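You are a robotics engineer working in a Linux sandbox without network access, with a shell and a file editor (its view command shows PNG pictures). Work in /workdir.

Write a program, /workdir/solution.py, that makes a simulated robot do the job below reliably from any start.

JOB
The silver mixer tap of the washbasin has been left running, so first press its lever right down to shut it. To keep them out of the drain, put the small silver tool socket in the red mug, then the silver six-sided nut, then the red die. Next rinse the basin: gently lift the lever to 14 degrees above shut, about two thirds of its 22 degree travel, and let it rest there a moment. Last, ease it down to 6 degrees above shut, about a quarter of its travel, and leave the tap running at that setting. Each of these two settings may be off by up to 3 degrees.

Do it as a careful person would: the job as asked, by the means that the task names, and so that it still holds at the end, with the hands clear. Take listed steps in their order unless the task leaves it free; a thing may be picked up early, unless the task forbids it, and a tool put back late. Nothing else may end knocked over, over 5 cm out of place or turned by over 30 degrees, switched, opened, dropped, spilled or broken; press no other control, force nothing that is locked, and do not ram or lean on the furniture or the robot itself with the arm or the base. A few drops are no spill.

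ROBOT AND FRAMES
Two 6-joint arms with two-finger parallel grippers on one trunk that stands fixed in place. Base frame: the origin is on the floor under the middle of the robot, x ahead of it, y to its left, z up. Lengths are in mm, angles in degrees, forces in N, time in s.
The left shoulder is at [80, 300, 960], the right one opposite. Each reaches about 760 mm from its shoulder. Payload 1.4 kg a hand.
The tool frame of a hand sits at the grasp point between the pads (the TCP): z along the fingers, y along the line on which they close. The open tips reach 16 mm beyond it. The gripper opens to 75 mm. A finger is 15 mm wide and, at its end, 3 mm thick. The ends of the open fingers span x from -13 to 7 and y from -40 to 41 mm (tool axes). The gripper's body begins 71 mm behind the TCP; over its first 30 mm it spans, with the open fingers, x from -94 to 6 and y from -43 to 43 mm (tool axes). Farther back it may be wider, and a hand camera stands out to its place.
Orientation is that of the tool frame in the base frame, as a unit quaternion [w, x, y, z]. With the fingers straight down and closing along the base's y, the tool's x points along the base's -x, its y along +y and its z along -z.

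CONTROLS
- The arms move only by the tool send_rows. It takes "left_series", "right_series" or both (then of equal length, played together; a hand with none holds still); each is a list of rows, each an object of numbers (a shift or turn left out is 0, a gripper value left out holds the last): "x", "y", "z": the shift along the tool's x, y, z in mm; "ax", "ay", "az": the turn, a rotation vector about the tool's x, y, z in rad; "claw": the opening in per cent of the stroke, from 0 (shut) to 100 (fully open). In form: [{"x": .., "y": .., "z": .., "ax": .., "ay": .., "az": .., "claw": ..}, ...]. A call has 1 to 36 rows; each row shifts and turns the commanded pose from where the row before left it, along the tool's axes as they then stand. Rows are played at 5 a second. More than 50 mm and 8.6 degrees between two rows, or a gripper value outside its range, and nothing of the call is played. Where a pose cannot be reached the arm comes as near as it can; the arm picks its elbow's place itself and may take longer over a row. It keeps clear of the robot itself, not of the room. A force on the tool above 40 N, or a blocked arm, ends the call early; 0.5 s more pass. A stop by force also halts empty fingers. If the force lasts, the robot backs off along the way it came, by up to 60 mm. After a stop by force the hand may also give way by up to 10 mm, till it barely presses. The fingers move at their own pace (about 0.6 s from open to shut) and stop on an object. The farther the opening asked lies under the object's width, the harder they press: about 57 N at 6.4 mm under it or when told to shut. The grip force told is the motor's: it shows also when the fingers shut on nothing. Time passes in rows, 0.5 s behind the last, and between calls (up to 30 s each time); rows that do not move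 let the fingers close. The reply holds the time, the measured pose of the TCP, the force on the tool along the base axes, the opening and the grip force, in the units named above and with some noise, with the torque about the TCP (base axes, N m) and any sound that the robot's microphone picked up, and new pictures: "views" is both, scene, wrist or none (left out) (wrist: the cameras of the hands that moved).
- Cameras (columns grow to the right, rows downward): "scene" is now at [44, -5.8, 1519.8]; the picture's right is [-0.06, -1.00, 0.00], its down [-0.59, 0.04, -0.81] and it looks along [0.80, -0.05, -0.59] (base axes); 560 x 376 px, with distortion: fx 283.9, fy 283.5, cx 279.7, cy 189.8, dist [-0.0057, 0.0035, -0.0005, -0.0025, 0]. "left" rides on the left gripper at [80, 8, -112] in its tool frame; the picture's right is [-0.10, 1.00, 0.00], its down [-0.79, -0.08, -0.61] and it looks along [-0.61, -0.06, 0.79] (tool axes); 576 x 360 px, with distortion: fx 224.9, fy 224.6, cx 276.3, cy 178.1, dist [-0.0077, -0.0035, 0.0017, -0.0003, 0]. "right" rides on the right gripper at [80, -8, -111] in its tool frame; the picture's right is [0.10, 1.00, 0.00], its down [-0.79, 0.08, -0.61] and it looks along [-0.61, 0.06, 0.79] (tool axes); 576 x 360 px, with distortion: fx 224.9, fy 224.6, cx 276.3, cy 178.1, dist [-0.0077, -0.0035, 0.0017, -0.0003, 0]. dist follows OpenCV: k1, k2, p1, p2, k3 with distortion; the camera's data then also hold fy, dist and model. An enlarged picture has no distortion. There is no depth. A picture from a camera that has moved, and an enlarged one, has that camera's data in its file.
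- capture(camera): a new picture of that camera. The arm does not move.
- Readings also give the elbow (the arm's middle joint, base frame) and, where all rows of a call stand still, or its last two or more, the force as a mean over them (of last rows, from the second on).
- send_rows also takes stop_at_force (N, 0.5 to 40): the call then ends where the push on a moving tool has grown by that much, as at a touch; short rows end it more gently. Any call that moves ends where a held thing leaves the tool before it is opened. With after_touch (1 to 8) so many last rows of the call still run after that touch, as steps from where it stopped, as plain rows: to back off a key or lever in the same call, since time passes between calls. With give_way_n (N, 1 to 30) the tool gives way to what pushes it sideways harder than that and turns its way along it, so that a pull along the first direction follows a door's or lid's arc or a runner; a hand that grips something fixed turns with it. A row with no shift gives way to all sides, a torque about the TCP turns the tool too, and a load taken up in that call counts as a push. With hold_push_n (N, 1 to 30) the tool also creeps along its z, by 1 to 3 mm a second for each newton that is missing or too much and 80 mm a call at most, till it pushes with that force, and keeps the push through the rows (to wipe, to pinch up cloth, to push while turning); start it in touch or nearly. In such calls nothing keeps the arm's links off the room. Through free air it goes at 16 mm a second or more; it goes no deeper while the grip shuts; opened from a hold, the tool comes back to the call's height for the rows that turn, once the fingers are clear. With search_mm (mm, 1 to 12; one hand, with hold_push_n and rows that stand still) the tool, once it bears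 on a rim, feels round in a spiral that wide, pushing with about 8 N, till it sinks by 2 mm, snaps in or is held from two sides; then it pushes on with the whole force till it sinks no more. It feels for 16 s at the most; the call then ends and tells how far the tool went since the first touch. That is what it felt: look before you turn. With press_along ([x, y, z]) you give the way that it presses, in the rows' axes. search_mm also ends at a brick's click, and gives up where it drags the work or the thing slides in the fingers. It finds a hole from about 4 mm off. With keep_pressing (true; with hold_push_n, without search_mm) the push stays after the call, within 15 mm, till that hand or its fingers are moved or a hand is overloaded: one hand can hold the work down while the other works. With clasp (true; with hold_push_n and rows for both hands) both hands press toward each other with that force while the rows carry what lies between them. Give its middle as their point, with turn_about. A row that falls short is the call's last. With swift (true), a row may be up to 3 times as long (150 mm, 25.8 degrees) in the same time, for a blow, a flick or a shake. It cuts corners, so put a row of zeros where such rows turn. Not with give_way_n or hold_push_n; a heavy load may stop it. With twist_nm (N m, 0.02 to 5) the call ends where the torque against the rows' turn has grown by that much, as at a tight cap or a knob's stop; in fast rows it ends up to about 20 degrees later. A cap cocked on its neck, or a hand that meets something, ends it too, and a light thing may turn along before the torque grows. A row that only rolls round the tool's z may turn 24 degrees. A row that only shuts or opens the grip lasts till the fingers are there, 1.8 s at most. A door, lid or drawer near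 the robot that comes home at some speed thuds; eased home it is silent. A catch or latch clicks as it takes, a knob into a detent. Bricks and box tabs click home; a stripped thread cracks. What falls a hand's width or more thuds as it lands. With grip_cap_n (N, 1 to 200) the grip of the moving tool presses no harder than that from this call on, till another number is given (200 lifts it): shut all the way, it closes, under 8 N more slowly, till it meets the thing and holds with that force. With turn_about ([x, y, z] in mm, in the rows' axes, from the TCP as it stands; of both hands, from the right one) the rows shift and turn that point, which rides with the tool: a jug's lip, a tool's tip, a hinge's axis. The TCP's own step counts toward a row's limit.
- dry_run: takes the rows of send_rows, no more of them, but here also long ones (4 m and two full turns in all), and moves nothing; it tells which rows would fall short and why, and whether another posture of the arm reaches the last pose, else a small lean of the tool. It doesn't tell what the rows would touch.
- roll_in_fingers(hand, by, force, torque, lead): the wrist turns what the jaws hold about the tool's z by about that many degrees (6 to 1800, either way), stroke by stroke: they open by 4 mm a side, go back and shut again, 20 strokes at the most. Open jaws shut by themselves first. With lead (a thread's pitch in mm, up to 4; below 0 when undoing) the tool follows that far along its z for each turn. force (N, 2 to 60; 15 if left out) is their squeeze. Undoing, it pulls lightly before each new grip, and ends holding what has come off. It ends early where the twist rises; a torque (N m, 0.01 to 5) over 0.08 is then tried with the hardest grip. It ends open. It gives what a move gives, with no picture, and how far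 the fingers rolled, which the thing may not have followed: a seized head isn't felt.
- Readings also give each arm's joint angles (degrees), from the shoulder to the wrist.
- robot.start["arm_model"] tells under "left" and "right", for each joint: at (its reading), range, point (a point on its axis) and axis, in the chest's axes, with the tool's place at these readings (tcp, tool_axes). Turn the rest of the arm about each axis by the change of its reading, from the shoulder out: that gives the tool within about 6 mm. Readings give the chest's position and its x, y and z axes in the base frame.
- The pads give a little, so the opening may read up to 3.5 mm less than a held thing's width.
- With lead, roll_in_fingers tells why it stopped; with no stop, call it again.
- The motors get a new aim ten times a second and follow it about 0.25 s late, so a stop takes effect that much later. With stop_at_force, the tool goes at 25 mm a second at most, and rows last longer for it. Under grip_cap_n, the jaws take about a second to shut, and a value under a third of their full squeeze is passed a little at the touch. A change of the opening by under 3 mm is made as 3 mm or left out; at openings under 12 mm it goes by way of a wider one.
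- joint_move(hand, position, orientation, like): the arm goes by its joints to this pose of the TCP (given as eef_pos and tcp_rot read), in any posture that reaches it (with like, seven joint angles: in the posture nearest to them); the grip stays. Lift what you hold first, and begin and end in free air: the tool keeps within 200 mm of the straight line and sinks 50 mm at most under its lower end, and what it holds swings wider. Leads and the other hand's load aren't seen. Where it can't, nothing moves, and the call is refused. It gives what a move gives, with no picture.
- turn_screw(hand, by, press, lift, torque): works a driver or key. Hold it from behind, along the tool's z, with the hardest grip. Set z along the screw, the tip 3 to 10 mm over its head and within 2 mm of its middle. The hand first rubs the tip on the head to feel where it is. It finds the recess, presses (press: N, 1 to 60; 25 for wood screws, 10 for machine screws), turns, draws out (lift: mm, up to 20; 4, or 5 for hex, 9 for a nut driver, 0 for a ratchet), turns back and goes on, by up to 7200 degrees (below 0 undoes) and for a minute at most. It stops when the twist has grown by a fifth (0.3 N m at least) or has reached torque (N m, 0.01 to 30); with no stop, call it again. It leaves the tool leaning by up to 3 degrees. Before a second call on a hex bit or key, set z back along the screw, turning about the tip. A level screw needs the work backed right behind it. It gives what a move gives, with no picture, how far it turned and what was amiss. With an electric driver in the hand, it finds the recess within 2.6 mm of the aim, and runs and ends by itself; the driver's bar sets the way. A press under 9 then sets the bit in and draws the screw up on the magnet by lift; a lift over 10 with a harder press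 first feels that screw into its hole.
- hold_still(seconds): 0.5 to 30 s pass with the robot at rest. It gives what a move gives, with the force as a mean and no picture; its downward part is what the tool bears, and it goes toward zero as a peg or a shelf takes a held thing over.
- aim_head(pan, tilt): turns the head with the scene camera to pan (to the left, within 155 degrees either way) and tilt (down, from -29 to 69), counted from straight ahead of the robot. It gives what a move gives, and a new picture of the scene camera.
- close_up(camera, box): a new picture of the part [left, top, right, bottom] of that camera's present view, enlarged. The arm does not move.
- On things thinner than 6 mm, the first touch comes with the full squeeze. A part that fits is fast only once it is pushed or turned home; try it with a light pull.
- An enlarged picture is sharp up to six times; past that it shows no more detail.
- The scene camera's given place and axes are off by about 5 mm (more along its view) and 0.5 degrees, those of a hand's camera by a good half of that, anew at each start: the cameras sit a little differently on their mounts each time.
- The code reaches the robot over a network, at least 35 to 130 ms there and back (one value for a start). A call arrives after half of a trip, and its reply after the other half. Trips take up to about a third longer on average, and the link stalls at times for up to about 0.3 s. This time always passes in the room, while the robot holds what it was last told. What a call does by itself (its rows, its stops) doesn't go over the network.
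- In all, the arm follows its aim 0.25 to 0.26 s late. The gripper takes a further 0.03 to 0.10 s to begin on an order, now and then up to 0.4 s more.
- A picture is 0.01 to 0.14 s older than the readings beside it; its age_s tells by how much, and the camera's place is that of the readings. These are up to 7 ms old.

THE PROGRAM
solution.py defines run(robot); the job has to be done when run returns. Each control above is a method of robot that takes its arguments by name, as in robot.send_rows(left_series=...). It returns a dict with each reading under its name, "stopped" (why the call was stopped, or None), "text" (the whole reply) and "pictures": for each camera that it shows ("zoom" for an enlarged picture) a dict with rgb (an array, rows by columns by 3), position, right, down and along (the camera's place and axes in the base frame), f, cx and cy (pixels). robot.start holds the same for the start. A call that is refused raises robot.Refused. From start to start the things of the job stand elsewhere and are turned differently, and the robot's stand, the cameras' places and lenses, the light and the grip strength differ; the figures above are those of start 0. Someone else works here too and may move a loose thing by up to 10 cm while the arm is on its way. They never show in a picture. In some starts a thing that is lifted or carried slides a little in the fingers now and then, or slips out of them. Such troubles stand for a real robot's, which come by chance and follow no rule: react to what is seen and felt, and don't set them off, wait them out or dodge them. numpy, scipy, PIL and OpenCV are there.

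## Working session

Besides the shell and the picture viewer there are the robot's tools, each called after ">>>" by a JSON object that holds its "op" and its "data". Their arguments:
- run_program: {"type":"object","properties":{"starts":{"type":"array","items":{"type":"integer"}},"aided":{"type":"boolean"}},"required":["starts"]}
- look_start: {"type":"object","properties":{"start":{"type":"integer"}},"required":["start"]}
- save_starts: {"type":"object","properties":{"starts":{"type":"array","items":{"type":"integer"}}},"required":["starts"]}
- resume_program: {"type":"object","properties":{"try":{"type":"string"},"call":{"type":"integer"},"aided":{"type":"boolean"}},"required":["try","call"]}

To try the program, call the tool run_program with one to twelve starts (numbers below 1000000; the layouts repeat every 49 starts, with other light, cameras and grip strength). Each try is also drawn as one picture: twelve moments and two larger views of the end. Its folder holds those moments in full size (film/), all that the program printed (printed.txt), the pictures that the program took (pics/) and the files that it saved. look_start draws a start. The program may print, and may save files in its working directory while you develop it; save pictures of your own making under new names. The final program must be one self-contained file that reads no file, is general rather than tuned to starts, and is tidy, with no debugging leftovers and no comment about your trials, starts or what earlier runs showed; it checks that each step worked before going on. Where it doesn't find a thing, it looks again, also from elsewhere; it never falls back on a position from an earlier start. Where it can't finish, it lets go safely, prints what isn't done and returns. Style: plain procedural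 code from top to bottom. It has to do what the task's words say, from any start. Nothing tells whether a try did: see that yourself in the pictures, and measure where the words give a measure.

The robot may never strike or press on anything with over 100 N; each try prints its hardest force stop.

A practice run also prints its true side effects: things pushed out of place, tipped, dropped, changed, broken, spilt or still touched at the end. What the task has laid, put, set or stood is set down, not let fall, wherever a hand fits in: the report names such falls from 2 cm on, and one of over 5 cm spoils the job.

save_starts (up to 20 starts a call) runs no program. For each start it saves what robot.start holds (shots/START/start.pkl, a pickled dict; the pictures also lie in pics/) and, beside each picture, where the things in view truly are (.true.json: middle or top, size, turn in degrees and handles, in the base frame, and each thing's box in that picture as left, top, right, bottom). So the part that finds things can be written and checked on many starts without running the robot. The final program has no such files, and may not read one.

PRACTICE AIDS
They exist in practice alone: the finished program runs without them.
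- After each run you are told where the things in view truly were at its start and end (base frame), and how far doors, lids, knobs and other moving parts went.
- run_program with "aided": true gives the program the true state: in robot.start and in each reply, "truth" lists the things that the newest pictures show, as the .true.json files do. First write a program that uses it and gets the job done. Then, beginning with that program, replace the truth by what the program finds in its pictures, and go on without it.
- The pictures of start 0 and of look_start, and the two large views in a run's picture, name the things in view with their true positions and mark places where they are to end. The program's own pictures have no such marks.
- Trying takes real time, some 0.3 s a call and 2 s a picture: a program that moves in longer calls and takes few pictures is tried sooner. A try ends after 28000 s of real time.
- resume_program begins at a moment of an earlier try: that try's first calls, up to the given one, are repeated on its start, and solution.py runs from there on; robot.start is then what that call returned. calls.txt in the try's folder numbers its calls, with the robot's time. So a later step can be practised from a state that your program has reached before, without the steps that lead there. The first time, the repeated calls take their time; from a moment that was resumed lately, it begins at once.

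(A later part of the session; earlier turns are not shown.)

```bash
cd /workdir && wc -l src/* && cat src/a0_head.py src/a_geom.py src/b_shapes.py src/c_fit.py
```

```text
   45 src/a0_head.py
  108 src/a_geom.py
   67 src/b_shapes.py
  121 src/c_fit.py
  124 src/d_arm.py
  281 src/e_look.py
  137 src/f_lever.py
  202 src/g_things.py
   34 src/h_run.py
 1119 total
"""Shut the tap, put the socket, the nut and the die in the mug, then rinse the basin.

Everything is found by fitting the outline of its shape to the edges in a picture. The head's
camera gives the layout; the camera on the hand guides each grasp and measures the lever.
Lengths are in mm and angles in degrees.
"""
from itertools import product

import cv2
import numpy as np
from scipy.spatial.transform import Rotation

UP = np.array([0.0, 0.0, 1.0])

# The washbasin, measured from under the hinge of its tap's lever.
RIM = 850.0
TAP_HEIGHT, TAP_AXIS = 135.0, np.array([7.5, 0.0, 0.0])
BASIN_BACK, BASIN_FRONT, BASIN_SIDE = -72.0, 392.0, 399.0
BOWL_MIDDLE, BOWL_HALF, BOWL_DEPTH = 194.0, np.array([155.0, 365.0]), 137.0

LEVER_HIGH, LEVER_LOW = 14.0, 6.0
FORK_OPENING, GRASP_OPENING = 46.0, 34.0
CARRY_HEIGHT = RIM + 140
CLEARLY, FAINTLY = 0.53, 0.42    # shares of a thing's outline that lie on edges

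# Ways in which each thing can rest: height of its middle, how far it is tipped over, the turn
# after which it looks the same (0 if round), and the direction across which it is best gripped.
RESTS = {"socket": [(13, 0, 0, 0), (8.5, 90, 180, 90)],
         "nut": [(4, 0, 60, 0), (8.2, 90, 180, 0)],
         "die": [(8, 0, 90, 0)],
         "mug": [(95, 0, 0, 0)]}
RED = ("die", "mug")

# Cross-sections of a finger in the tool frame: z, least x, thickness. Greatest x is 6.5.
FINGER = np.array([[16, -5, 3], [-6, -27, 7], [-26, -44, 13], [-41, -64, 20], [-53, -96, 25], [-60, -96, 28]])
WRIST, LONGEST_STRETCH = np.array([-44.0, 0.0, -240.0]), 512.0
JOINT_LAG = np.array([0.2, 0.8, 0.0, 0.5, 0.35, 0.25, 0.3])

now = {}      # the latest readings
aim = {}      # each arm's commanded joint angles
lens = {}     # each camera's whole view; that of a hand in its tool frame
mount = {}    # how far each hand's camera sits from where it is said to be
room = {}     # the poses last seen by the head's camera


# ---------------------------------------------------------------- geometry

def unit(v):
    return np.asarray(v, float) / np.linalg.norm(v)


def turn(vector):
    """Rotation matrix of a rotation vector in degrees."""
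    return cv2.Rodrigues(np.radians(np.asarray(vector, float)))[0]


def turn_of(R):
    """Rotation vector, in degrees, of a rotation matrix."""
    return Rotation.from_matrix(R).as_rotvec(degrees=True)


def heading(v):
    return np.degrees(np.arctan2(v[1], v[0]))


def wrap(angle, period=360.0):
    return (angle + period / 2) % period - period / 2


def frame(pose):
    """Axes of a pose, which is [x, y, z, lean about x, lean about y, yaw, setting]."""
    return turn([pose[3], pose[4], 0]) @ turn([0, 0, pose[5]])


def project(pic, points):
    """Pixels of base-frame points."""
    d = np.asarray(points, float) - pic["position"]
    depth = np.maximum(d @ pic["along"], 1.0)
    return np.stack([pic["cx"] + pic["f"] * (d @ pic["right"]) / depth,
                     pic["cy"] + pic["f"] * (d @ pic["down"]) / depth], -1)


def ray(pic, u, v):
    """Line of sight through a pixel, scaled to unit depth."""
    return pic["along"] + (pic["right"] * (u - pic["cx"]) + pic["down"] * (v - pic["cy"])) / pic["f"]


def in_view(pic, pixels, margin=0):
    h, w = pic["rgb"].shape[:2]
    return np.all((pixels >= margin) & (pixels <= np.array([w, h]) - 1 - margin), -1)


# ---------------------------------------------------------------- outlines
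# An outline is an array of short 3D strokes, as seen from the point eye. A stroke counts by
# its length in the picture, so a faint edge is drawn shorter and a hidden one with no length.

def strokes(points, weight=1.0):
    middle, half = (points[1:] + points[:-1]) / 2, (points[1:] - points[:-1]) / 2 * weight
    return np.stack([middle - half, middle + half], 1)


def line(a, b, n, weight=1.0):
    return strokes(a + np.outer(np.arange(n + 1) / n, np.subtract(b, a)), weight)


def arc(radius, z, start=0.0, end=2 * np.pi, n=16, weight=1.0):
    a = start + (end - start) * np.arange(n + 1) / n
    return strokes(np.stack([radius * np.cos(a), radius * np.sin(a), 0 * a + z], 1), weight)


def tube(eye, radius, z0, z1, foot, top, n=8):
    """A cylinder along z; foot and top are the weights of its two rings."""
    facing = np.arctan2(eye[1], eye[0])
    half = np.arccos(min(1.0, radius / max(np.hypot(eye[0], eye[1]), 1e-6)))
    parts = []
    for a in (facing - half, facing + half):
        x, y = radius * np.cos(a), radius * np.sin(a)
        parts.append(line([x, y, z0], [x, y, z1], n, float(half > 0)))
    for z, weight, end_seen in ((z0, foot, eye[2] < z0), (z1, top, eye[2] > z1)):
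        if weight:
            parts.append(arc(radius, z, facing - half, facing + half, n, weight))
            parts.append(arc(radius, z, facing + half, facing - half + 2 * np.pi, n, weight * end_seen))
    return np.concatenate(parts)


def prism(eye, sides, apothem, half_height, crease, trim, n):
    """A regular prism along z with a face toward x; crease is the weight of its inner edges."""
    angles = 2 * np.pi * (np.arange(sides) + 0.5) / sides
    a = np.c_[np.cos(angles), np.sin(angles)] * apothem / np.cos(np.pi / sides)
    b = np.roll(a, -1, 0)
    seen = (eye[0] - a[:, 0]) * (b - a)[:, 1] - (eye[1] - a[:, 1]) * (b - a)[:, 0] > 0
    edges = []
    for i in range(sides):
        edges += [([*a[i], z], [*b[i], z], int(seen[i]) + int(eye[2] / z > 1)) for z in (-half_height, half_height)]
        edges.append(([*a[i], -half_height], [*a[i], half_height], int(seen[i]) + int(seen[i - 1])))
    ends = np.array([e[:2] for e in edges])
    weight = np.array([(0.0, 1.0, crease)[e[2]] for e in edges])
    step = (ends[:, 1] - ends[:, 0]) * (1 - 2 * trim) / n
    middle = ends.mean(1)[:, None] + step[:, None] * (np.arange(n) - (n - 1) / 2)[:, None]
    half = (step * weight[:, None] / 2)[:, None]
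    return np.stack([middle - half, middle + half], 2).reshape(-1, 2, 3)


def screened(outline, eye, a, b, radius):
    """The outline without the strokes that a rod from a to b hides."""
    middle = outline.mean(1)
    sight, rod = middle - eye, b - a
    across = sight - np.outer(sight @ rod / (rod @ rod), rod)
    t = np.minimum(across @ (a - eye) / np.maximum((across * across).sum(1), 1e-9), 1.0)
    nearest = eye + sight * t[:, None] - a
    s = nearest @ rod / (rod @ rod)
    hidden = (np.linalg.norm(nearest - np.outer(s, rod), axis=1) < radius) & (s > 0) & (s < 1)
    return np.where(hidden[:, None, None], middle[:, None], outline)


def lever_shape(eye):
    """The cap and blade of the shut lever, from its hinge; x points along the blade."""
    below = float((eye - [91, 0, 30]) @ [-0.2, 0, 1] < 0)
    above = float((eye - [91, 0, 35]) @ [-0.1, 0, 1] > 0)
    parts = [tube(eye - TAP_AXIS, 22, -7, 12, 1, 0) + TAP_AXIS,
             line([91.1, -8.9, 27.9], [91.1, 8.9, 27.9], 5), line([91.2, -8.9, 34.1], [91.2, 8.9, 34.1], 5, 0.6)]
    for side in (-1, 1):
        near = float(side * eye[1] > 9.4)
        parts += [line([29.5, side * 9.3, 16.2], [87.5, side * 9.2, 28.2], 10, max(near, below)),
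                  line([19.5, side * 9.6, 23.4], [86.5, side * 9.8, 31.8], 10, max(near, above)),
                  line([91.1, side * 8.9, 27.9], [91.2, side * 8.9, 34.1], 2)]
    return np.concatenate(parts)


def tap_shape(eye, lever_angle):
    """The whole tap, from the lever's hinge; x points along the spout."""
    root, slope, lift = -41.9 * UP, turn([0, 97.3, 0]), turn([0, -lever_angle, 0])
    lever, eye = lever_shape(eye @ lift) @ lift.T, eye - TAP_AXIS
    facing = np.arctan2(eye[1], eye[0])
    body = np.concatenate([tube(eye, 22.1, -126, -9, 0, 0, 16), tube(eye, 27.8, -TAP_HEIGHT, -131, 1, 0),
                           arc(20.5, -7.4, facing - 1.2, facing + 1.2, 10)])
    spout = tube((eye - root) @ slope, 12.6, 22, 116, 0, 1, 12) @ slope.T + root
    return np.concatenate([screened(body, eye, root, root + 116 * slope[:, 2], 14) + TAP_AXIS,
                           screened(spout, eye, -TAP_HEIGHT * UP, 0 * UP, 22) + TAP_AXIS, lever])


def basin_shape(eye, _):
    """The basin's top, from the foot of the tap."""
    return np.concatenate([line([BASIN_BACK, -380, 0], [BASIN_BACK, 380, 0], 60),
                           line([BASIN_FRONT, -350, 0], [BASIN_FRONT, 350, 0], 60),
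                           line([-50, -BASIN_SIDE, 0], [350, -BASIN_SIDE, 0], 40),
                           line([-50, BASIN_SIDE, 0], [350, BASIN_SIDE, 0], 40)])


def socket_shape(eye, tipped):
    R = turn([0, tipped, 0])
    eye = eye @ R
    return np.concatenate([tube(eye, 8.45, -13.1, 13.1, 0.6, 1), arc(5.85, 13.1 * np.sign(eye[2]))]) @ R.T


def nut_shape(eye, tipped):
    R = turn([0, tipped, 0])
    eye = eye @ R
    return np.concatenate([prism(eye, 6, 8.4, 3.8, 0.5, 0.1, 2), arc(4.4, 4 * np.sign(eye[2]))]) @ R.T


def die_shape(eye, _):
    return prism(eye, 4, 7.1, 7.1, 0, 0.18, 4)


def mug_shape(eye, _):
    """The mug, from the middle of its mouth."""
    facing = np.arctan2(eye[1], eye[0])
    return np.concatenate([tube(eye, 39, -92, -0.5, 0.5, 0, 14), arc(36.4, -1, n=32),
                           arc(39, -0.5, facing + 1.4, facing + 2 * np.pi - 1.4)])


def fingertips_shape(eye, opening):
    """The ends of the fingers in the tool frame, as the hand's camera sees them."""
    parts = []
    for side in (-1, 1):
        inner, outer = side * (opening / 2 - 0.5), side * (opening / 2 + 2)
        parts += [line([3, inner, 18], [-20, inner, -4], 8), line([6.5, inner, 15.5], [6.5, outer, 15.5], 3),
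                  line([6.5, outer, 16.5], [6.5, outer + side * 3.7, -4], 8)]
    return np.concatenate(parts)


# ---------------------------------------------------------------- fitting outlines to pictures

def edge_field(pic, red):
    """Edge strength (0 to 1) and doubled edge direction at each pixel, as two channels."""
    if ("edges", red) not in pic:
        image = cv2.GaussianBlur(np.log(pic["rgb"].astype(np.float32) + 25), (0, 0), 1.0)
        grey = image.mean(2)
        layers = [grey * 0.3, image[..., 0] - image[..., 1]] if red else [grey]
        gx = np.array([cv2.Sobel(a, cv2.CV_32F, 1, 0) for a in layers]) / 8
        gy = np.array([cv2.Sobel(a, cv2.CV_32F, 0, 1) for a in layers]) / 8
        xx, yy, xy = (gx * gx).sum(0), (gy * gy).sum(0), (gx * gy).sum(0)
        floor = 12 * np.median(xx + yy) + (4e-4 if red else 3e-5)
        scale = cv2.dilate(xx + yy, np.ones((3, 3), np.uint8)) + np.float32(floor)
        field = np.dstack([(xx - yy) / scale, 2 * xy / scale])
        if "hidden" in pic:
            field[pic["hidden"]] = 0
        pic["edges", red] = field
        pic["coarse edges", red] = cv2.GaussianBlur(field, (0, 0), 1.4)[::2, ::2].copy()
    return pic["edges", red]


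def outline_in(pic, shape, pose):
    R = frame(pose)
    return shape((pic["position"] - pose[:3]) @ R, pose[6]) @ R.T + pose[:3]


def drawn(pic, outline):
    """Middles, normals and weights of an outline's strokes in a picture."""
    ends = project(pic, outline)
    middle, along = ends.mean(1), ends[:, 1] - ends[:, 0]
    length = np.linalg.norm(along, axis=1)
    normal = np.c_[along[:, 1], -along[:, 0]] / np.maximum(length, 1e-9)[:, None]
    ahead = ((outline - pic["position"]) @ pic["along"]).min(1) > 20
    return middle, normal, np.minimum(length, 20) * ahead


def doubled(normal):
    return np.c_[normal[:, 0] ** 2 - normal[:, 1] ** 2, 2 * normal[:, 0] * normal[:, 1]]


def edge_profiles(pic, red, middle, normal, offsets):
    """How well an edge runs along each stroke, at offsets across it."""
    at = (middle[:, None] + normal[:, None] * offsets[:, None]).astype(np.float32)
    values = cv2.remap(edge_field(pic, red), at[..., 0], at[..., 1], cv2.INTER_LINEAR)
    return np.einsum("sok,sk->so", values, doubled(normal))


def uncovered(pic, pixels):
    seen = in_view(pic, pixels, 1)
    if "hidden" in pic:
        u, v = np.round(pixels[seen]).astype(int).T
        seen[seen] = ~pic["hidden"][v, u]
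    return seen


def agreement(pic, shape, pose, red=False):
    """Share of an outline that lies on edges; one that is mostly out of sight counts for less."""
    middle, normal, weight = drawn(pic, outline_in(pic, shape, pose))
    seen = weight * uncovered(pic, middle)
    on_edge = edge_profiles(pic, red, middle, normal, np.array([-0.7, 0.0, 0.7])).max(1)
    return float(seen @ on_edge / max(seen.sum(), 0.6 * weight.sum(), 1e-9))


def fit(pic, shape, pose, expected, doubt, red=False, spreads=(3, 2, 2, 1.5, 1.5, 1, 1, 1)):
    """Pull a pose onto the edges within about spreads pixels, held to the expected one by doubt."""
    pose, stiffness = np.array(pose, float), np.diag(1 / np.square(doubt))
    for spread in spreads:
        R = frame(pose)
        eye = (pic["position"] - pose[:3]) @ R
        local, reset = shape(eye, pose[6]), shape(eye, pose[6] + 0.02)
        middle, normal, weight = drawn(pic, local @ R.T + pose[:3])
        offsets = np.linspace(-3 * spread, 3 * spread, 19)
        near = np.maximum(edge_profiles(pic, red, middle, normal, offsets), 0) ** 2
        near *= np.exp(-0.5 * (offsets / spread) ** 2) * spread / 3
        total = near.sum(1)
        offset = near @ offsets / np.maximum(total, 1e-9)
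        weight *= uncovered(pic, middle) * total / (total + 0.3) / (20 * (spread ** 2 + offset ** 2))
        nudged = [local @ frame(other).T + other[:3] for other in pose + 0.02 * np.eye(7)[:6]] + [reset @ R.T + pose[:3]]
        J = ((project(pic, nudged).mean(2) - middle) * normal).sum(2).T / 0.02
        pose += np.linalg.solve(stiffness + J.T @ (J * weight[:, None]),
                                stiffness @ (expected - pose) + 1.3 * J.T @ (offset * weight))
    return pose


def matches(pic, shape, guess, within, red=False, count=1):
    """The best (score, pose) pairs found by sliding a guess across the view by up to within mm."""
    edge_field(pic, red)
    middle, normal, weight = drawn(pic, outline_in(pic, shape, guess))
    anchor, depth = project(pic, guess[:3]), (guess[:3] - pic["position"]) @ pic["along"]
    cells = np.round((middle - anchor) / 2).astype(int)
    keep = (weight > 0) & (np.abs(cells).max(1) < 300)
    if not keep.any() or depth < 30:
        return []
    low, high = np.minimum(cells[keep].min(0), 0), np.maximum(cells[keep].max(0), 0)
    template = np.zeros((high[1] - low[1] + 1, high[0] - low[0] + 1, 2), np.float32)
    np.add.at(template, tuple((cells[keep] - low).T[::-1]), (doubled(normal) * weight[:, None])[keep])
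    padded = cv2.copyMakeBorder(pic["coarse edges", red], -low[1], high[1], -low[0], high[0], cv2.BORDER_CONSTANT)
    scores = cv2.matchTemplate(padded, template, cv2.TM_CCORR) / weight[keep].sum()
    v, u = 2 * np.indices(scores.shape)
    scores[np.hypot(u - anchor[0], v - anchor[1]) > within * pic["f"] / depth] = 0
    found = []
    for _ in range(count):
        best = np.unravel_index(scores.argmax(), scores.shape)
        if scores[best] > 0:
            found.append((scores[best], np.r_[pic["position"] + depth * ray(pic, u[best], v[best]), guess[3:]]))
        scores[np.hypot(u - u[best], v - v[best]) < 12 * pic["f"] / depth] = 0
    return found


def locate(pic, shape, guesses, within, expected, doubt, red=False, keep=4):
    """The best fitting (pose, agreement) that the guesses lead to."""
    found = sorted((m for guess in guesses for m in matches(pic, shape, guess, within, red)), key=lambda m: -m[0])
    poses = [fit(pic, shape, pose, np.r_[expected[:5], pose[5:]], doubt, red) for _, pose in found[:keep]]
    return max(((pose, agreement(pic, shape, pose, red)) for pose in poses), key=lambda r: r[1], default=(expected, 0.0))


def scattered(pose, doubt, count):
    """Guesses spread about a pose."""
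    return [pose] + list(pose + np.random.default_rng(0).normal(size=(count, 7)) * doubt)
```

```bash
cd /workdir && cat src/d_arm.py src/e_look.py
```

```text
# ---------------------------------------------------------------- moving the arms

def tool_axes(direction, tilt, roll=0.0):
    """Fingers swung from straight down by tilt, toward the heading direction."""
    return turn([0, 0, direction]) @ turn([0, -tilt, 0]) @ np.diag([-1.0, 1.0, -1.0]) @ turn([0, 0, roll])


def tool_pose(hand):
    return np.array(now[hand + "_eef_pos"]), Rotation.from_quat(np.roll(now[hand + "_tcp_rot"], -1)).as_matrix()


def from_shoulder(hand, point):
    return point[:3] - np.add(now["arm_model"][hand]["point"][0], now["chest position"])


def stretch(hand, p, R):
    """How far the wrist is from the arm's second joint with the tool at this pose."""
    wrist, joint = from_shoulder(hand, p + R @ WRIST), np.subtract(*now["arm_model"][hand]["point"][1::-1])
    return np.hypot(np.hypot(*wrist[:2]) - np.hypot(*joint[:2]), wrist[2] - joint[2])


def chain(hand, joints):
    """The tool's position and axes at these joint angles, and its motion per degree of each."""
    model = now["arm_model"][hand]
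    R, shift, axes, points = np.eye(3), np.zeros(3), [], []
    for axis, point, change in zip(np.array(model["axis"]), np.array(model["point"]), joints - model["at"]):
        axes.append(R @ axis)
        points.append(R @ point + shift)
        R = R @ turn(axis * change)
        shift = points[-1] - R @ point
    p = R @ model["tcp"] + shift
    motion = np.vstack([np.radians(np.cross(axes, p - points).T), np.transpose(axes)])
    return p + np.round(now["chest position"]), R @ np.transpose(model["tool_axes"]), motion


def solve_arm(hand, p, R, least_bend=28.0):
    """Joint angles for a pose and by how much they miss it; short of reach the tool leans."""
    low, high = np.transpose(now["arm_model"][hand]["range"]) * 1.0
    low, high = np.minimum(low + 3, (low + high) / 2), np.maximum(high - 3, (low + high) / 2)
    low[3] = least_bend
    joints, weights = np.clip(aim[hand], low, high), np.array([1, 1, 1, 0.7, 0.7, 0.7])
    for _ in range(60):
        at, axes, motion = chain(hand, joints)
        miss, J = np.r_[p - at, turn_of(R @ axes.T)] * weights, motion * weights[:, None]
        for _ in range(2):
            step = np.linalg.solve(J.T @ J + 0.01 * np.eye(7), J.T @ miss)
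            J = J * ~((joints <= low) & (step < 0) | (joints >= high) & (step > 0))
        joints = np.clip(joints + step / max(1.0, np.abs(step).max() / 12), low, high)
        if np.abs(step).max() < 0.02:
            break
    return joints, np.linalg.norm(miss)


def drive(robot, hand, joints, pace, opening=None, **options):
    """Move by the joints at pace mm a row; tells whether the whole move was played."""
    start = aim[hand]

    def poses(n):
        return [chain(hand, start + (joints - start) * i / n)[:2] for i in range(n + 1)]

    def steps(path):
        return [np.r_[(p1 - p0) @ R0, np.radians(turn_of(R0.T @ R1))] for (p0, R0), (p1, R1) in zip(path, path[1:])]

    longest = max(max(np.linalg.norm(s[:3]) / pace, np.linalg.norm(s[3:]) / 0.12) for s in steps(poses(10)))
    rows = [dict(zip(("x", "y", "z", "ax", "ay", "az"), s.tolist())) for s in steps(poses(int(10 * longest) + 1))]
    if opening is not None:
        rows[0]["claw"] = min(100.0, opening / 0.75)
    rows.append({})
    for first in range(0, len(rows), 36):
        now.update(robot.send_rows(**{hand + "_series": rows[first:first + 36]}, **options))
        if now["stopped"]:
            aim[hand] = np.array(now[hand + "_joint angles"])
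            return False
    aim[hand] = joints
    return True


def go(robot, hand, p, R, pace=40.0, opening=None):
    """Move the tool to a pose, leading each joint by as much as its friction holds it back."""
    joints = solve_arm(hand, p, R)[0]
    lead = JOINT_LAG * np.clip((joints - now[hand + "_joint angles"]) / 0.4, -1, 1)
    return drive(robot, hand, joints + lead, pace, opening)


def go_to_height(robot, hand, height, pace=25.0, over=None, R=None):
    """Go straight up or down, over a point and with the tool's axes R, or as the tool stands."""
    p, axes = tool_pose(hand)
    over, R = p if over is None else over, axes if R is None else R
    levels = np.linspace(p[2], height, int(abs(height - p[2]) / 70) + 2)[1:]
    return all(go(robot, hand, np.r_[over[:2], level], R, pace) for level in levels)


def grip(robot, hand, opening):
    rows = [{"claw": min(100.0, opening / 0.75)}] + [{}] * (5 if opening == 0 else 2)
    now.update(robot.send_rows(**{hand + "_series": rows}))


def park(robot, hand):
    """Fold the arm, with the hand high and out of the head's view of the basin."""
    facing = wrap(room["tap"][5] - 180) if "tap" in room else 0.0
    direction = min(facing - 12, 0.0) if hand == "right" else max(facing + 12, 0.0)
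    place = turn([0, 0, direction]) @ [290, 0, 0] - from_shoulder(hand, np.zeros(3))
    return go(robot, hand, np.r_[place[:2], RIM + 160], tool_axes(direction, 60))


def finger_corners(opening, side, z):
    """Corners of a finger's cross-sections at the heights z, in the tool frame."""
    back, thick = (np.interp(-z, -FINGER[:, 0], FINGER[:, k]) for k in (1, 2))
    return np.concatenate([np.c_[x + 0 * z, side * (opening / 2 + y) + 0 * z, z]
                           for x in (back, back / 2, 6.5) for y in (0, thick)])


def hand_points(opening):
    """Points on the fingers, the gripper, the wrist and the camera, in the tool frame."""
    def block(xs, ys, zs):
        return np.stack(np.meshgrid(xs, ys, zs), -1).reshape(-1, 3)

    return np.concatenate([finger_corners(opening, side, np.linspace(16, -60, 20)) for side in (-1, 1)]
                          + [block(np.linspace(-96, 7, 6), np.linspace(-48, 48, 7), [-60, -80, -100]),
                             block([-80, -44, -8], [-36, 0, 36], [-130, -160, -200, -240]),
                             block([20, 45], [-12, 12], [-120, -160]),
                             block([65, 105], [-26, 0, 26], [-100, -145])])


# ---------------------------------------------------------------- looking

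def in_tool_frame(pic, hand):
    p, R = tool_pose(hand)
    return {**pic, "position": (pic["position"] - p) @ R, **{k: pic[k] @ R for k in ("right", "down", "along")}}


def turn_head(robot, pan, tilt):
    now.update(robot.aim_head(pan=float(pan), tilt=float(tilt)))
    lens["scene"] = now["pictures"]["scene"]


def enlarged(robot, camera, point, zoom):
    """An enlarged picture about a point, given in the frame of lens[camera]."""
    size = np.array(lens[camera]["rgb"].shape[1::-1])
    box = np.ceil(size / zoom)
    corner = np.clip(np.round(project(lens[camera], point) - box / 2), 0, size - box)
    return dict(robot.close_up(camera=camera, box=[int(v) for v in (*corner, *(corner + box))])["pictures"]["zoom"])


def hand_view(robot, hand, point, zoom):
    """The hand's picture about a base-frame point, with the fingers marked as hiding it."""
    p, R = tool_pose(hand)
    pic = enlarged(robot, hand, (point - p) @ R + mount[hand], zoom)
    pic["position"] = pic["position"] - R @ mount[hand]
    hidden = np.zeros(pic["rgb"].shape[:2], np.uint8)
    for side in (-1, 1):
        for z in zip(FINGER[:, 0], FINGER[1:, 0]):
            corners = p + finger_corners(now[hand + "_gripper_width"], side, np.array(z)) @ R.T
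            cv2.fillConvexPoly(hidden, cv2.convexHull(project(pic, corners).astype(np.int32)), 1)
    margin = 2 * int(pic["f"] * 0.012) + 5
    pic["hidden"] = cv2.dilate(hidden, cv2.getStructuringElement(cv2.MORPH_ELLIPSE, (margin, margin))) > 0
    return pic


def check_mount(robot, hand):
    """See from the open fingertips how far the hand's camera sits from its stated place."""
    pic = in_tool_frame(enlarged(robot, hand, np.array([0.0, 0.0, 8.0]), 2.8), hand)
    pic["rgb"] = np.maximum(pic["rgb"], int(1.5 * np.percentile(pic["rgb"], 8)) + 12)
    expected = np.r_[np.zeros(6), now[hand + "_gripper_width"]]
    guesses = [expected + np.r_[pic["along"] * depth, np.zeros(4)] for depth in range(-12, 13, 4)]
    pose, score = locate(pic, fingertips_shape, guesses, 10, expected, [3, 3, 3, 0.01, 0.01, 0.01, 0.2])
    mount[hand] = pose[:3] if score > 0.55 else np.zeros(3)


def top_view(pic):
    """The picture redrawn as if the plane of the rim were seen from far above."""
    far, scale, size = 1e5, 4.0, 400
    middle = pic["position"] + 600 * unit(pic["along"] * [1, 1, 0])
    view = {"position": np.r_[middle[:2], RIM + far], "right": np.array([0.0, -1.0, 0.0]),
            "down": np.array([-1.0, 0.0, 0.0]), "along": -UP, "f": far / scale, "cx": size / 2, "cy": size / 2}
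    v, u = np.indices((size, size))
    at = project(pic, view["position"] + far * ray(view, u[..., None], v[..., None])).astype(np.float32)
    view["rgb"] = cv2.remap(pic["rgb"], at[..., 0], at[..., 1], cv2.INTER_CUBIC, borderMode=cv2.BORDER_REPLICATE)
    view["hidden"] = ~in_view(pic, at, 1)
    return view


def likely_taps(pic):
    """Where a tap may stand, by the outlines of basin and tap in a wide picture; best first."""
    view, ranked = top_view(pic), []
    guesses = [np.r_[view["position"][:2], RIM, 0, 0, heading(-pic["along"]) + a, 0] for a in range(-60, 61, 2)]
    basins = sorted((m for guess in guesses for m in matches(view, basin_shape, guess, 800)), key=lambda m: -m[0])
    for _, basin in basins[:16]:
        basin = fit(view, basin_shape, basin, basin, [999, 999, 1, 0.01, 0.01, 5, 1], spreads=(2, 1.5, 1))
        guess = basin + [0, 0, TAP_HEIGHT, 0, 0, 0, 15]
        score = locate(pic, tap_shape, [guess], 50, guess, [20, 20, 3, 0.1, 0.1, 1, 5])[1]
        ranked.append((score + agreement(view, basin_shape, basin), guess))
    taps = []
    for _, guess in sorted(ranked, key=lambda r: -r[0]):
        if all(np.linalg.norm(guess[:2] - other[:2]) > 60 for other in taps):
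            taps.append(guess)
    return taps[:3]


def tap_from_head(robot, expected):
    """The tap's pose and lever angle in a close-up from the head, or None."""
    pic = enlarged(robot, "scene", expected[:3] + frame(expected) @ [30, 0, -45], 5)
    guesses = [np.r_[expected[:6], angle] for angle in range(0, 23, 3)]
    pose, score = locate(pic, tap_shape, guesses, 70, expected, [40, 40, 3, 0.3, 0.3, 1.5, 8])
    return pose if score > 0.3 else None


def find_tap(robot):
    """Find the basin by its tap and turn the head to it."""
    for pan in (-15, -50, 20, -85, 55):
        turn_head(robot, pan, 43)
        for guess in likely_taps(lens["scene"]):
            room["tap"] = guess
            turn_head(robot, heading(guess[:3] + frame(guess) @ [220, -100, 0]), 43)
            park(robot, "right")
            park(robot, "left")
            pose = tap_from_head(robot, guess)
            if pose is not None:
                room["tap"] = pose
                return True
    return False


def on_basin(point):
    """A base-frame point's place from the foot of the tap: forward, to the right, up."""
    return (point - room["tap"][:3]) @ turn([0, 0, room["tap"][5]]) + TAP_HEIGHT * UP


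def basin_point(forward, right, up=0.0):
    return room["tap"][:3] + turn([0, 0, room["tap"][5]]) @ [forward, right, up - TAP_HEIGHT]


def surface(points, margin=0.0):
    """The height of the basin under points, its walls moved out by margin; 0 beside it."""
    forward, right, _ = on_basin(points).T
    outward = (np.abs(np.stack([forward - BOWL_MIDDLE, right], -1) / (BOWL_HALF - margin)) ** 5.5).sum(-1)
    height = RIM - BOWL_DEPTH * np.maximum(1 - outward ** (4 / 5.5), 0) ** 0.25
    return np.where((forward < BASIN_FRONT + margin) & (np.abs(right) < BASIN_SIDE + margin), height, 0.0)


def resting_places(pic, point, height):
    """Where on the line of sight through point a thing may rest: on the rim, or in the bowl."""
    sight = point - pic["position"]
    levels = RIM + height - np.arange(0, BOWL_DEPTH + 2)
    along = pic["position"] + np.outer((levels - pic["position"][2]) / sight[2], sight)
    places = [along[0]] if surface(along[0], 15) == RIM else []
    landed = (surface(along) + height >= levels) & (levels < RIM + height - 0.7 * BOWL_DEPTH)
    if height < 30 and 0 < surface(along[0], -12) < RIM and landed.any():
        places.append(along[landed.argmax()])
    return places


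def shape_of(name):
    return {"socket": socket_shape, "nut": nut_shape, "die": die_shape, "mug": mug_shape}[name]


def rest_of(name, pose):
    return min(RESTS[name], key=lambda rest: abs(rest[1] - pose[6]))


def colour_fits(pic, name, pose):
    """Whether the picture is red there for a red thing, and not red for a silver one."""
    wall = 39 * unit((pic["position"] - pose[:3]) * [1, 1, 0]) - 25 * UP if name == "mug" else 0
    u, v = project(pic, pose[:3] + wall)
    size = int(8 * pic["f"] / np.linalg.norm(pose[:3] - pic["position"])) + 1
    patch = cv2.getRectSubPix(pic["rgb"], (size, size), (float(u), float(v))).astype(float)
    return (np.median((patch[..., 0] - patch[..., 1]) / (patch[..., 0] + patch[..., 1] + 10)) > 0.22) == (name in RED)


def slope_at(place):
    """The lean about x and y of the surface under a place."""
    if place[2] > RIM:
        return np.zeros(2)
    ahead, behind, left, right = surface(place + [[4, 0, 0], [-4, 0, 0], [0, 4, 0], [0, -4, 0]])
    return np.clip(np.degrees(np.arctan([(left - right) / 8, (behind - ahead) / 8])), -25, 25)


def behind_mug(pic, point):
    """Whether the line of sight to a point passes through the mug."""
    if "mug" not in room:
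        return False
    along = pic["position"] + np.outer(np.linspace(0.3, 1, 140), point - pic["position"]) - room["mug"][:3]
    return bool(np.any((np.hypot(along[:, 0], along[:, 1]) < 42) & (along[:, 2] < 3)))


def sightings(pic, name, spot):
    """(score, name, pose) for what looks like this thing in a picture of a spot."""
    shape, red, found = shape_of(name), name in RED, []
    for height, tipped, period, _ in RESTS[name]:
        guesses = [np.r_[spot + height * UP, 0, 0, yaw, tipped] for yaw in range(0, max(period, 1), 15)]
        likely = sorted((m for guess in guesses for m in matches(pic, shape, guess, 400, red, 6)), key=lambda m: -m[0])
        tried = []
        for _, pose in likely:
            if len(tried) == 5 or any(np.linalg.norm(pose[:3] - other) < 8 for other in tried):
                continue
            places = resting_places(pic, pose[:3], height)
            if places and colour_fits(pic, name, pose) and not (name != "mug" and behind_mug(pic, places[0])):
                tried.append(pose[:3])
                for place in places:
                    guess = np.r_[place, slope_at(place), pose[5:]]
                    fitted = fit(pic, shape, guess, guess, [30, 30, 1, 0.2, 0.2, 20, 0.01], red)
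                    missed = sum(np.linalg.norm(fitted[:3] - other) < 15 for other in room["empty places"])
                    found.append((agreement(pic, shape, fitted, red) - 0.1 * missed, name, fitted))
    return found


def note_best(seen, least):
    """Note in room the best sighting of each thing, no two in one place; gives their scores."""
    scores = {}
    for name in {name for _, name, _ in seen}:
        room.pop(name, None)
    for score, name, pose in sorted(seen, key=lambda s: -s[0]):
        if score > least and name not in scores and all(np.linalg.norm(pose[:3] - room[n][:3]) > 14 for n in scores):
            scores[name], room[name] = score, pose
    return scores


def survey(robot, names, least):
    """Look over the basin from the head, front rim first, until these things are clearly seen."""
    spots = [(340, -290, 0), (350, -70, 0), (350, 170, 0), (200, -330, 0)]
    spots += [(190, right, -BOWL_DEPTH) for right in (0, -220, 220)]
    spots += [(20, -220, 0), (20, 220, 0), (220, 330, 0)]
    for name in RESTS:
        room.pop(name, None)
    seen, scores = [], {}
    for spot in spots:
        spot = basin_point(*spot)
        pic = enlarged(robot, "scene", spot, 4.5)
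        for name in names:
            seen += sightings(pic, name, spot)
            scores = note_best(seen, least)
        if all(scores.get(name, 0) > CLEARLY for name in names):
            break
    return scores


def search_by_hand(robot, name):
    """Look down from the hands on the rim and on the near side of the bowl, which hides from the head."""
    spots = [(275, right, -BOWL_DEPTH) for right in (0, -190, 190)] + [(360, right, 0) for right in (-100, -280, 100)]
    for spot in spots[3:] if name == "mug" else spots:
        spot = basin_point(*spot)
        hand = min(aim, key=lambda hand: np.linalg.norm(from_shoulder(hand, spot)))
        go(robot, hand, np.r_[spot[:2], CARRY_HEIGHT + 30], tool_axes(heading(from_shoulder(hand, spot)), 40, 80), opening=75)
        pic = hand_view(robot, hand, spot, 2.2 if spot[2] < RIM else 1.5)
        park(robot, hand)
        score, _, pose = max(sightings(pic, name, spot), key=lambda s: s[0], default=(0, name, None))
        if score > CLEARLY:
            room[name] = pose
            return


def thing_from_hand(robot, hand, name, expected, within):
    """A thing's pose as the hand's camera has it, near the expected one, or None."""
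    p, R = tool_pose(hand)
    middle, size = (expected[:3] - 25 * UP, 70) if name == "mug" else (expected[:3], 20)
    distance = np.linalg.norm(p + R @ lens[hand]["position"] - middle)
    pic = hand_view(robot, hand, middle, np.clip(0.8 * distance / (within + size), 1.1, 3))
    sight, period = unit(expected[:3] - pic["position"]), rest_of(name, expected)[2]
    guesses = [expected + np.r_[sight * depth * within, 0, 0, yaw, 0]
               for depth in (-0.6, -0.3, 0, 0.3, 0.6) for yaw in ((0, -12, 12) if period else (0,))]
    doubt = [min(within / 2, 18)] * 3 + [2.5, 2.5, 10, 0.01]
    resting = np.r_[expected[:3], room[name][3:5], expected[5:]]
    pose, score = locate(pic, shape_of(name), guesses, within, resting, doubt, name in RED, keep=6)
    return pose if score > 0.4 and colour_fits(pic, name, pose) else None


def angle_by_gap(pic, tap):
    """The lever's angle from the width of the black gap under its cap, if that shows clearly."""
    R = frame(tap)
    around = np.radians(heading((pic["position"] - tap[:3]) @ R) + np.arange(-45, 46, 3))
    ring = np.c_[np.cos(around), np.sin(around), 0 * around]
    light = cv2.GaussianBlur((pic["rgb"].mean(2).astype(np.float32) / 100) ** 2.2, (0, 0), 0.7)

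    def brightening(edge):
        at = project(pic, (edge[:, None] + np.arange(-1.5, 1.55, 0.1)[:, None] * UP) @ R.T + tap[:3])
        values = cv2.remap(light, at.astype(np.float32), None, cv2.INTER_CUBIC)
        return (values[:, 4:] - values[:, :-4]) * uncovered(pic, at[:, 15])[:, None]

    below = np.maximum(-brightening(20.5 * ring - 7.7 * UP + TAP_AXIS), 0)
    angles = tap[6] + np.arange(-3, 3.05, 0.1)
    above = [np.maximum(brightening((22 * ring - 6.75 * UP + TAP_AXIS) @ turn([0, angle, 0])), 0) for angle in angles]
    contrast = np.sqrt(below * above).mean(1).max(1)
    return angles[contrast.argmax()] if tap[6] > 3 and contrast.max() > 0.14 else tap[6]


def tap_from_hand(robot, hand, expected, doubt, count):
    """The tap's pose and lever angle as the hand's camera has them, or None."""
    pic = hand_view(robot, hand, expected[:3] + frame(expected) @ [45, 0, -35], 1.8)
    loose = 1.5 * np.array(doubt)
    pose, score = locate(pic, tap_shape, scattered(expected, doubt, count), 3.5 * doubt[0] + 4, expected, loose, keep=6)
    for _ in range(4):
        # Reflections in the chrome can pass for a tap at another distance or angle.
        guesses = [pose + np.r_[(pose[:3] - pic["position"]) * share, 0, 0, 0, 0] for share in np.linspace(-0.12, 0.12, 7)]
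        guesses.append(max((np.r_[pose[:6], angle] for angle in np.arange(0, 22.1, 0.5)),
                           key=lambda guess: agreement(pic, tap_shape, guess)))
        fits = [fit(pic, tap_shape, guess, guess, [8, 8, 8, 3, 3, 3, 2], spreads=(5, 4, 3, 3, 2, 2, 1.5, 1, 1))
                for guess in guesses]
        scores = [agreement(pic, tap_shape, other) for other in fits]
        if max(scores) < score + 0.01:
            break
        pose, score = fits[np.argmax(scores)], max(scores)
    pose[6] = np.clip((pose[6] + angle_by_gap(pic, pose)) / 2, 0, 22)
    return fit(pic, tap_shape, pose, pose, np.r_[loose[:6], 0.01]) if score > 0.35 else None
```

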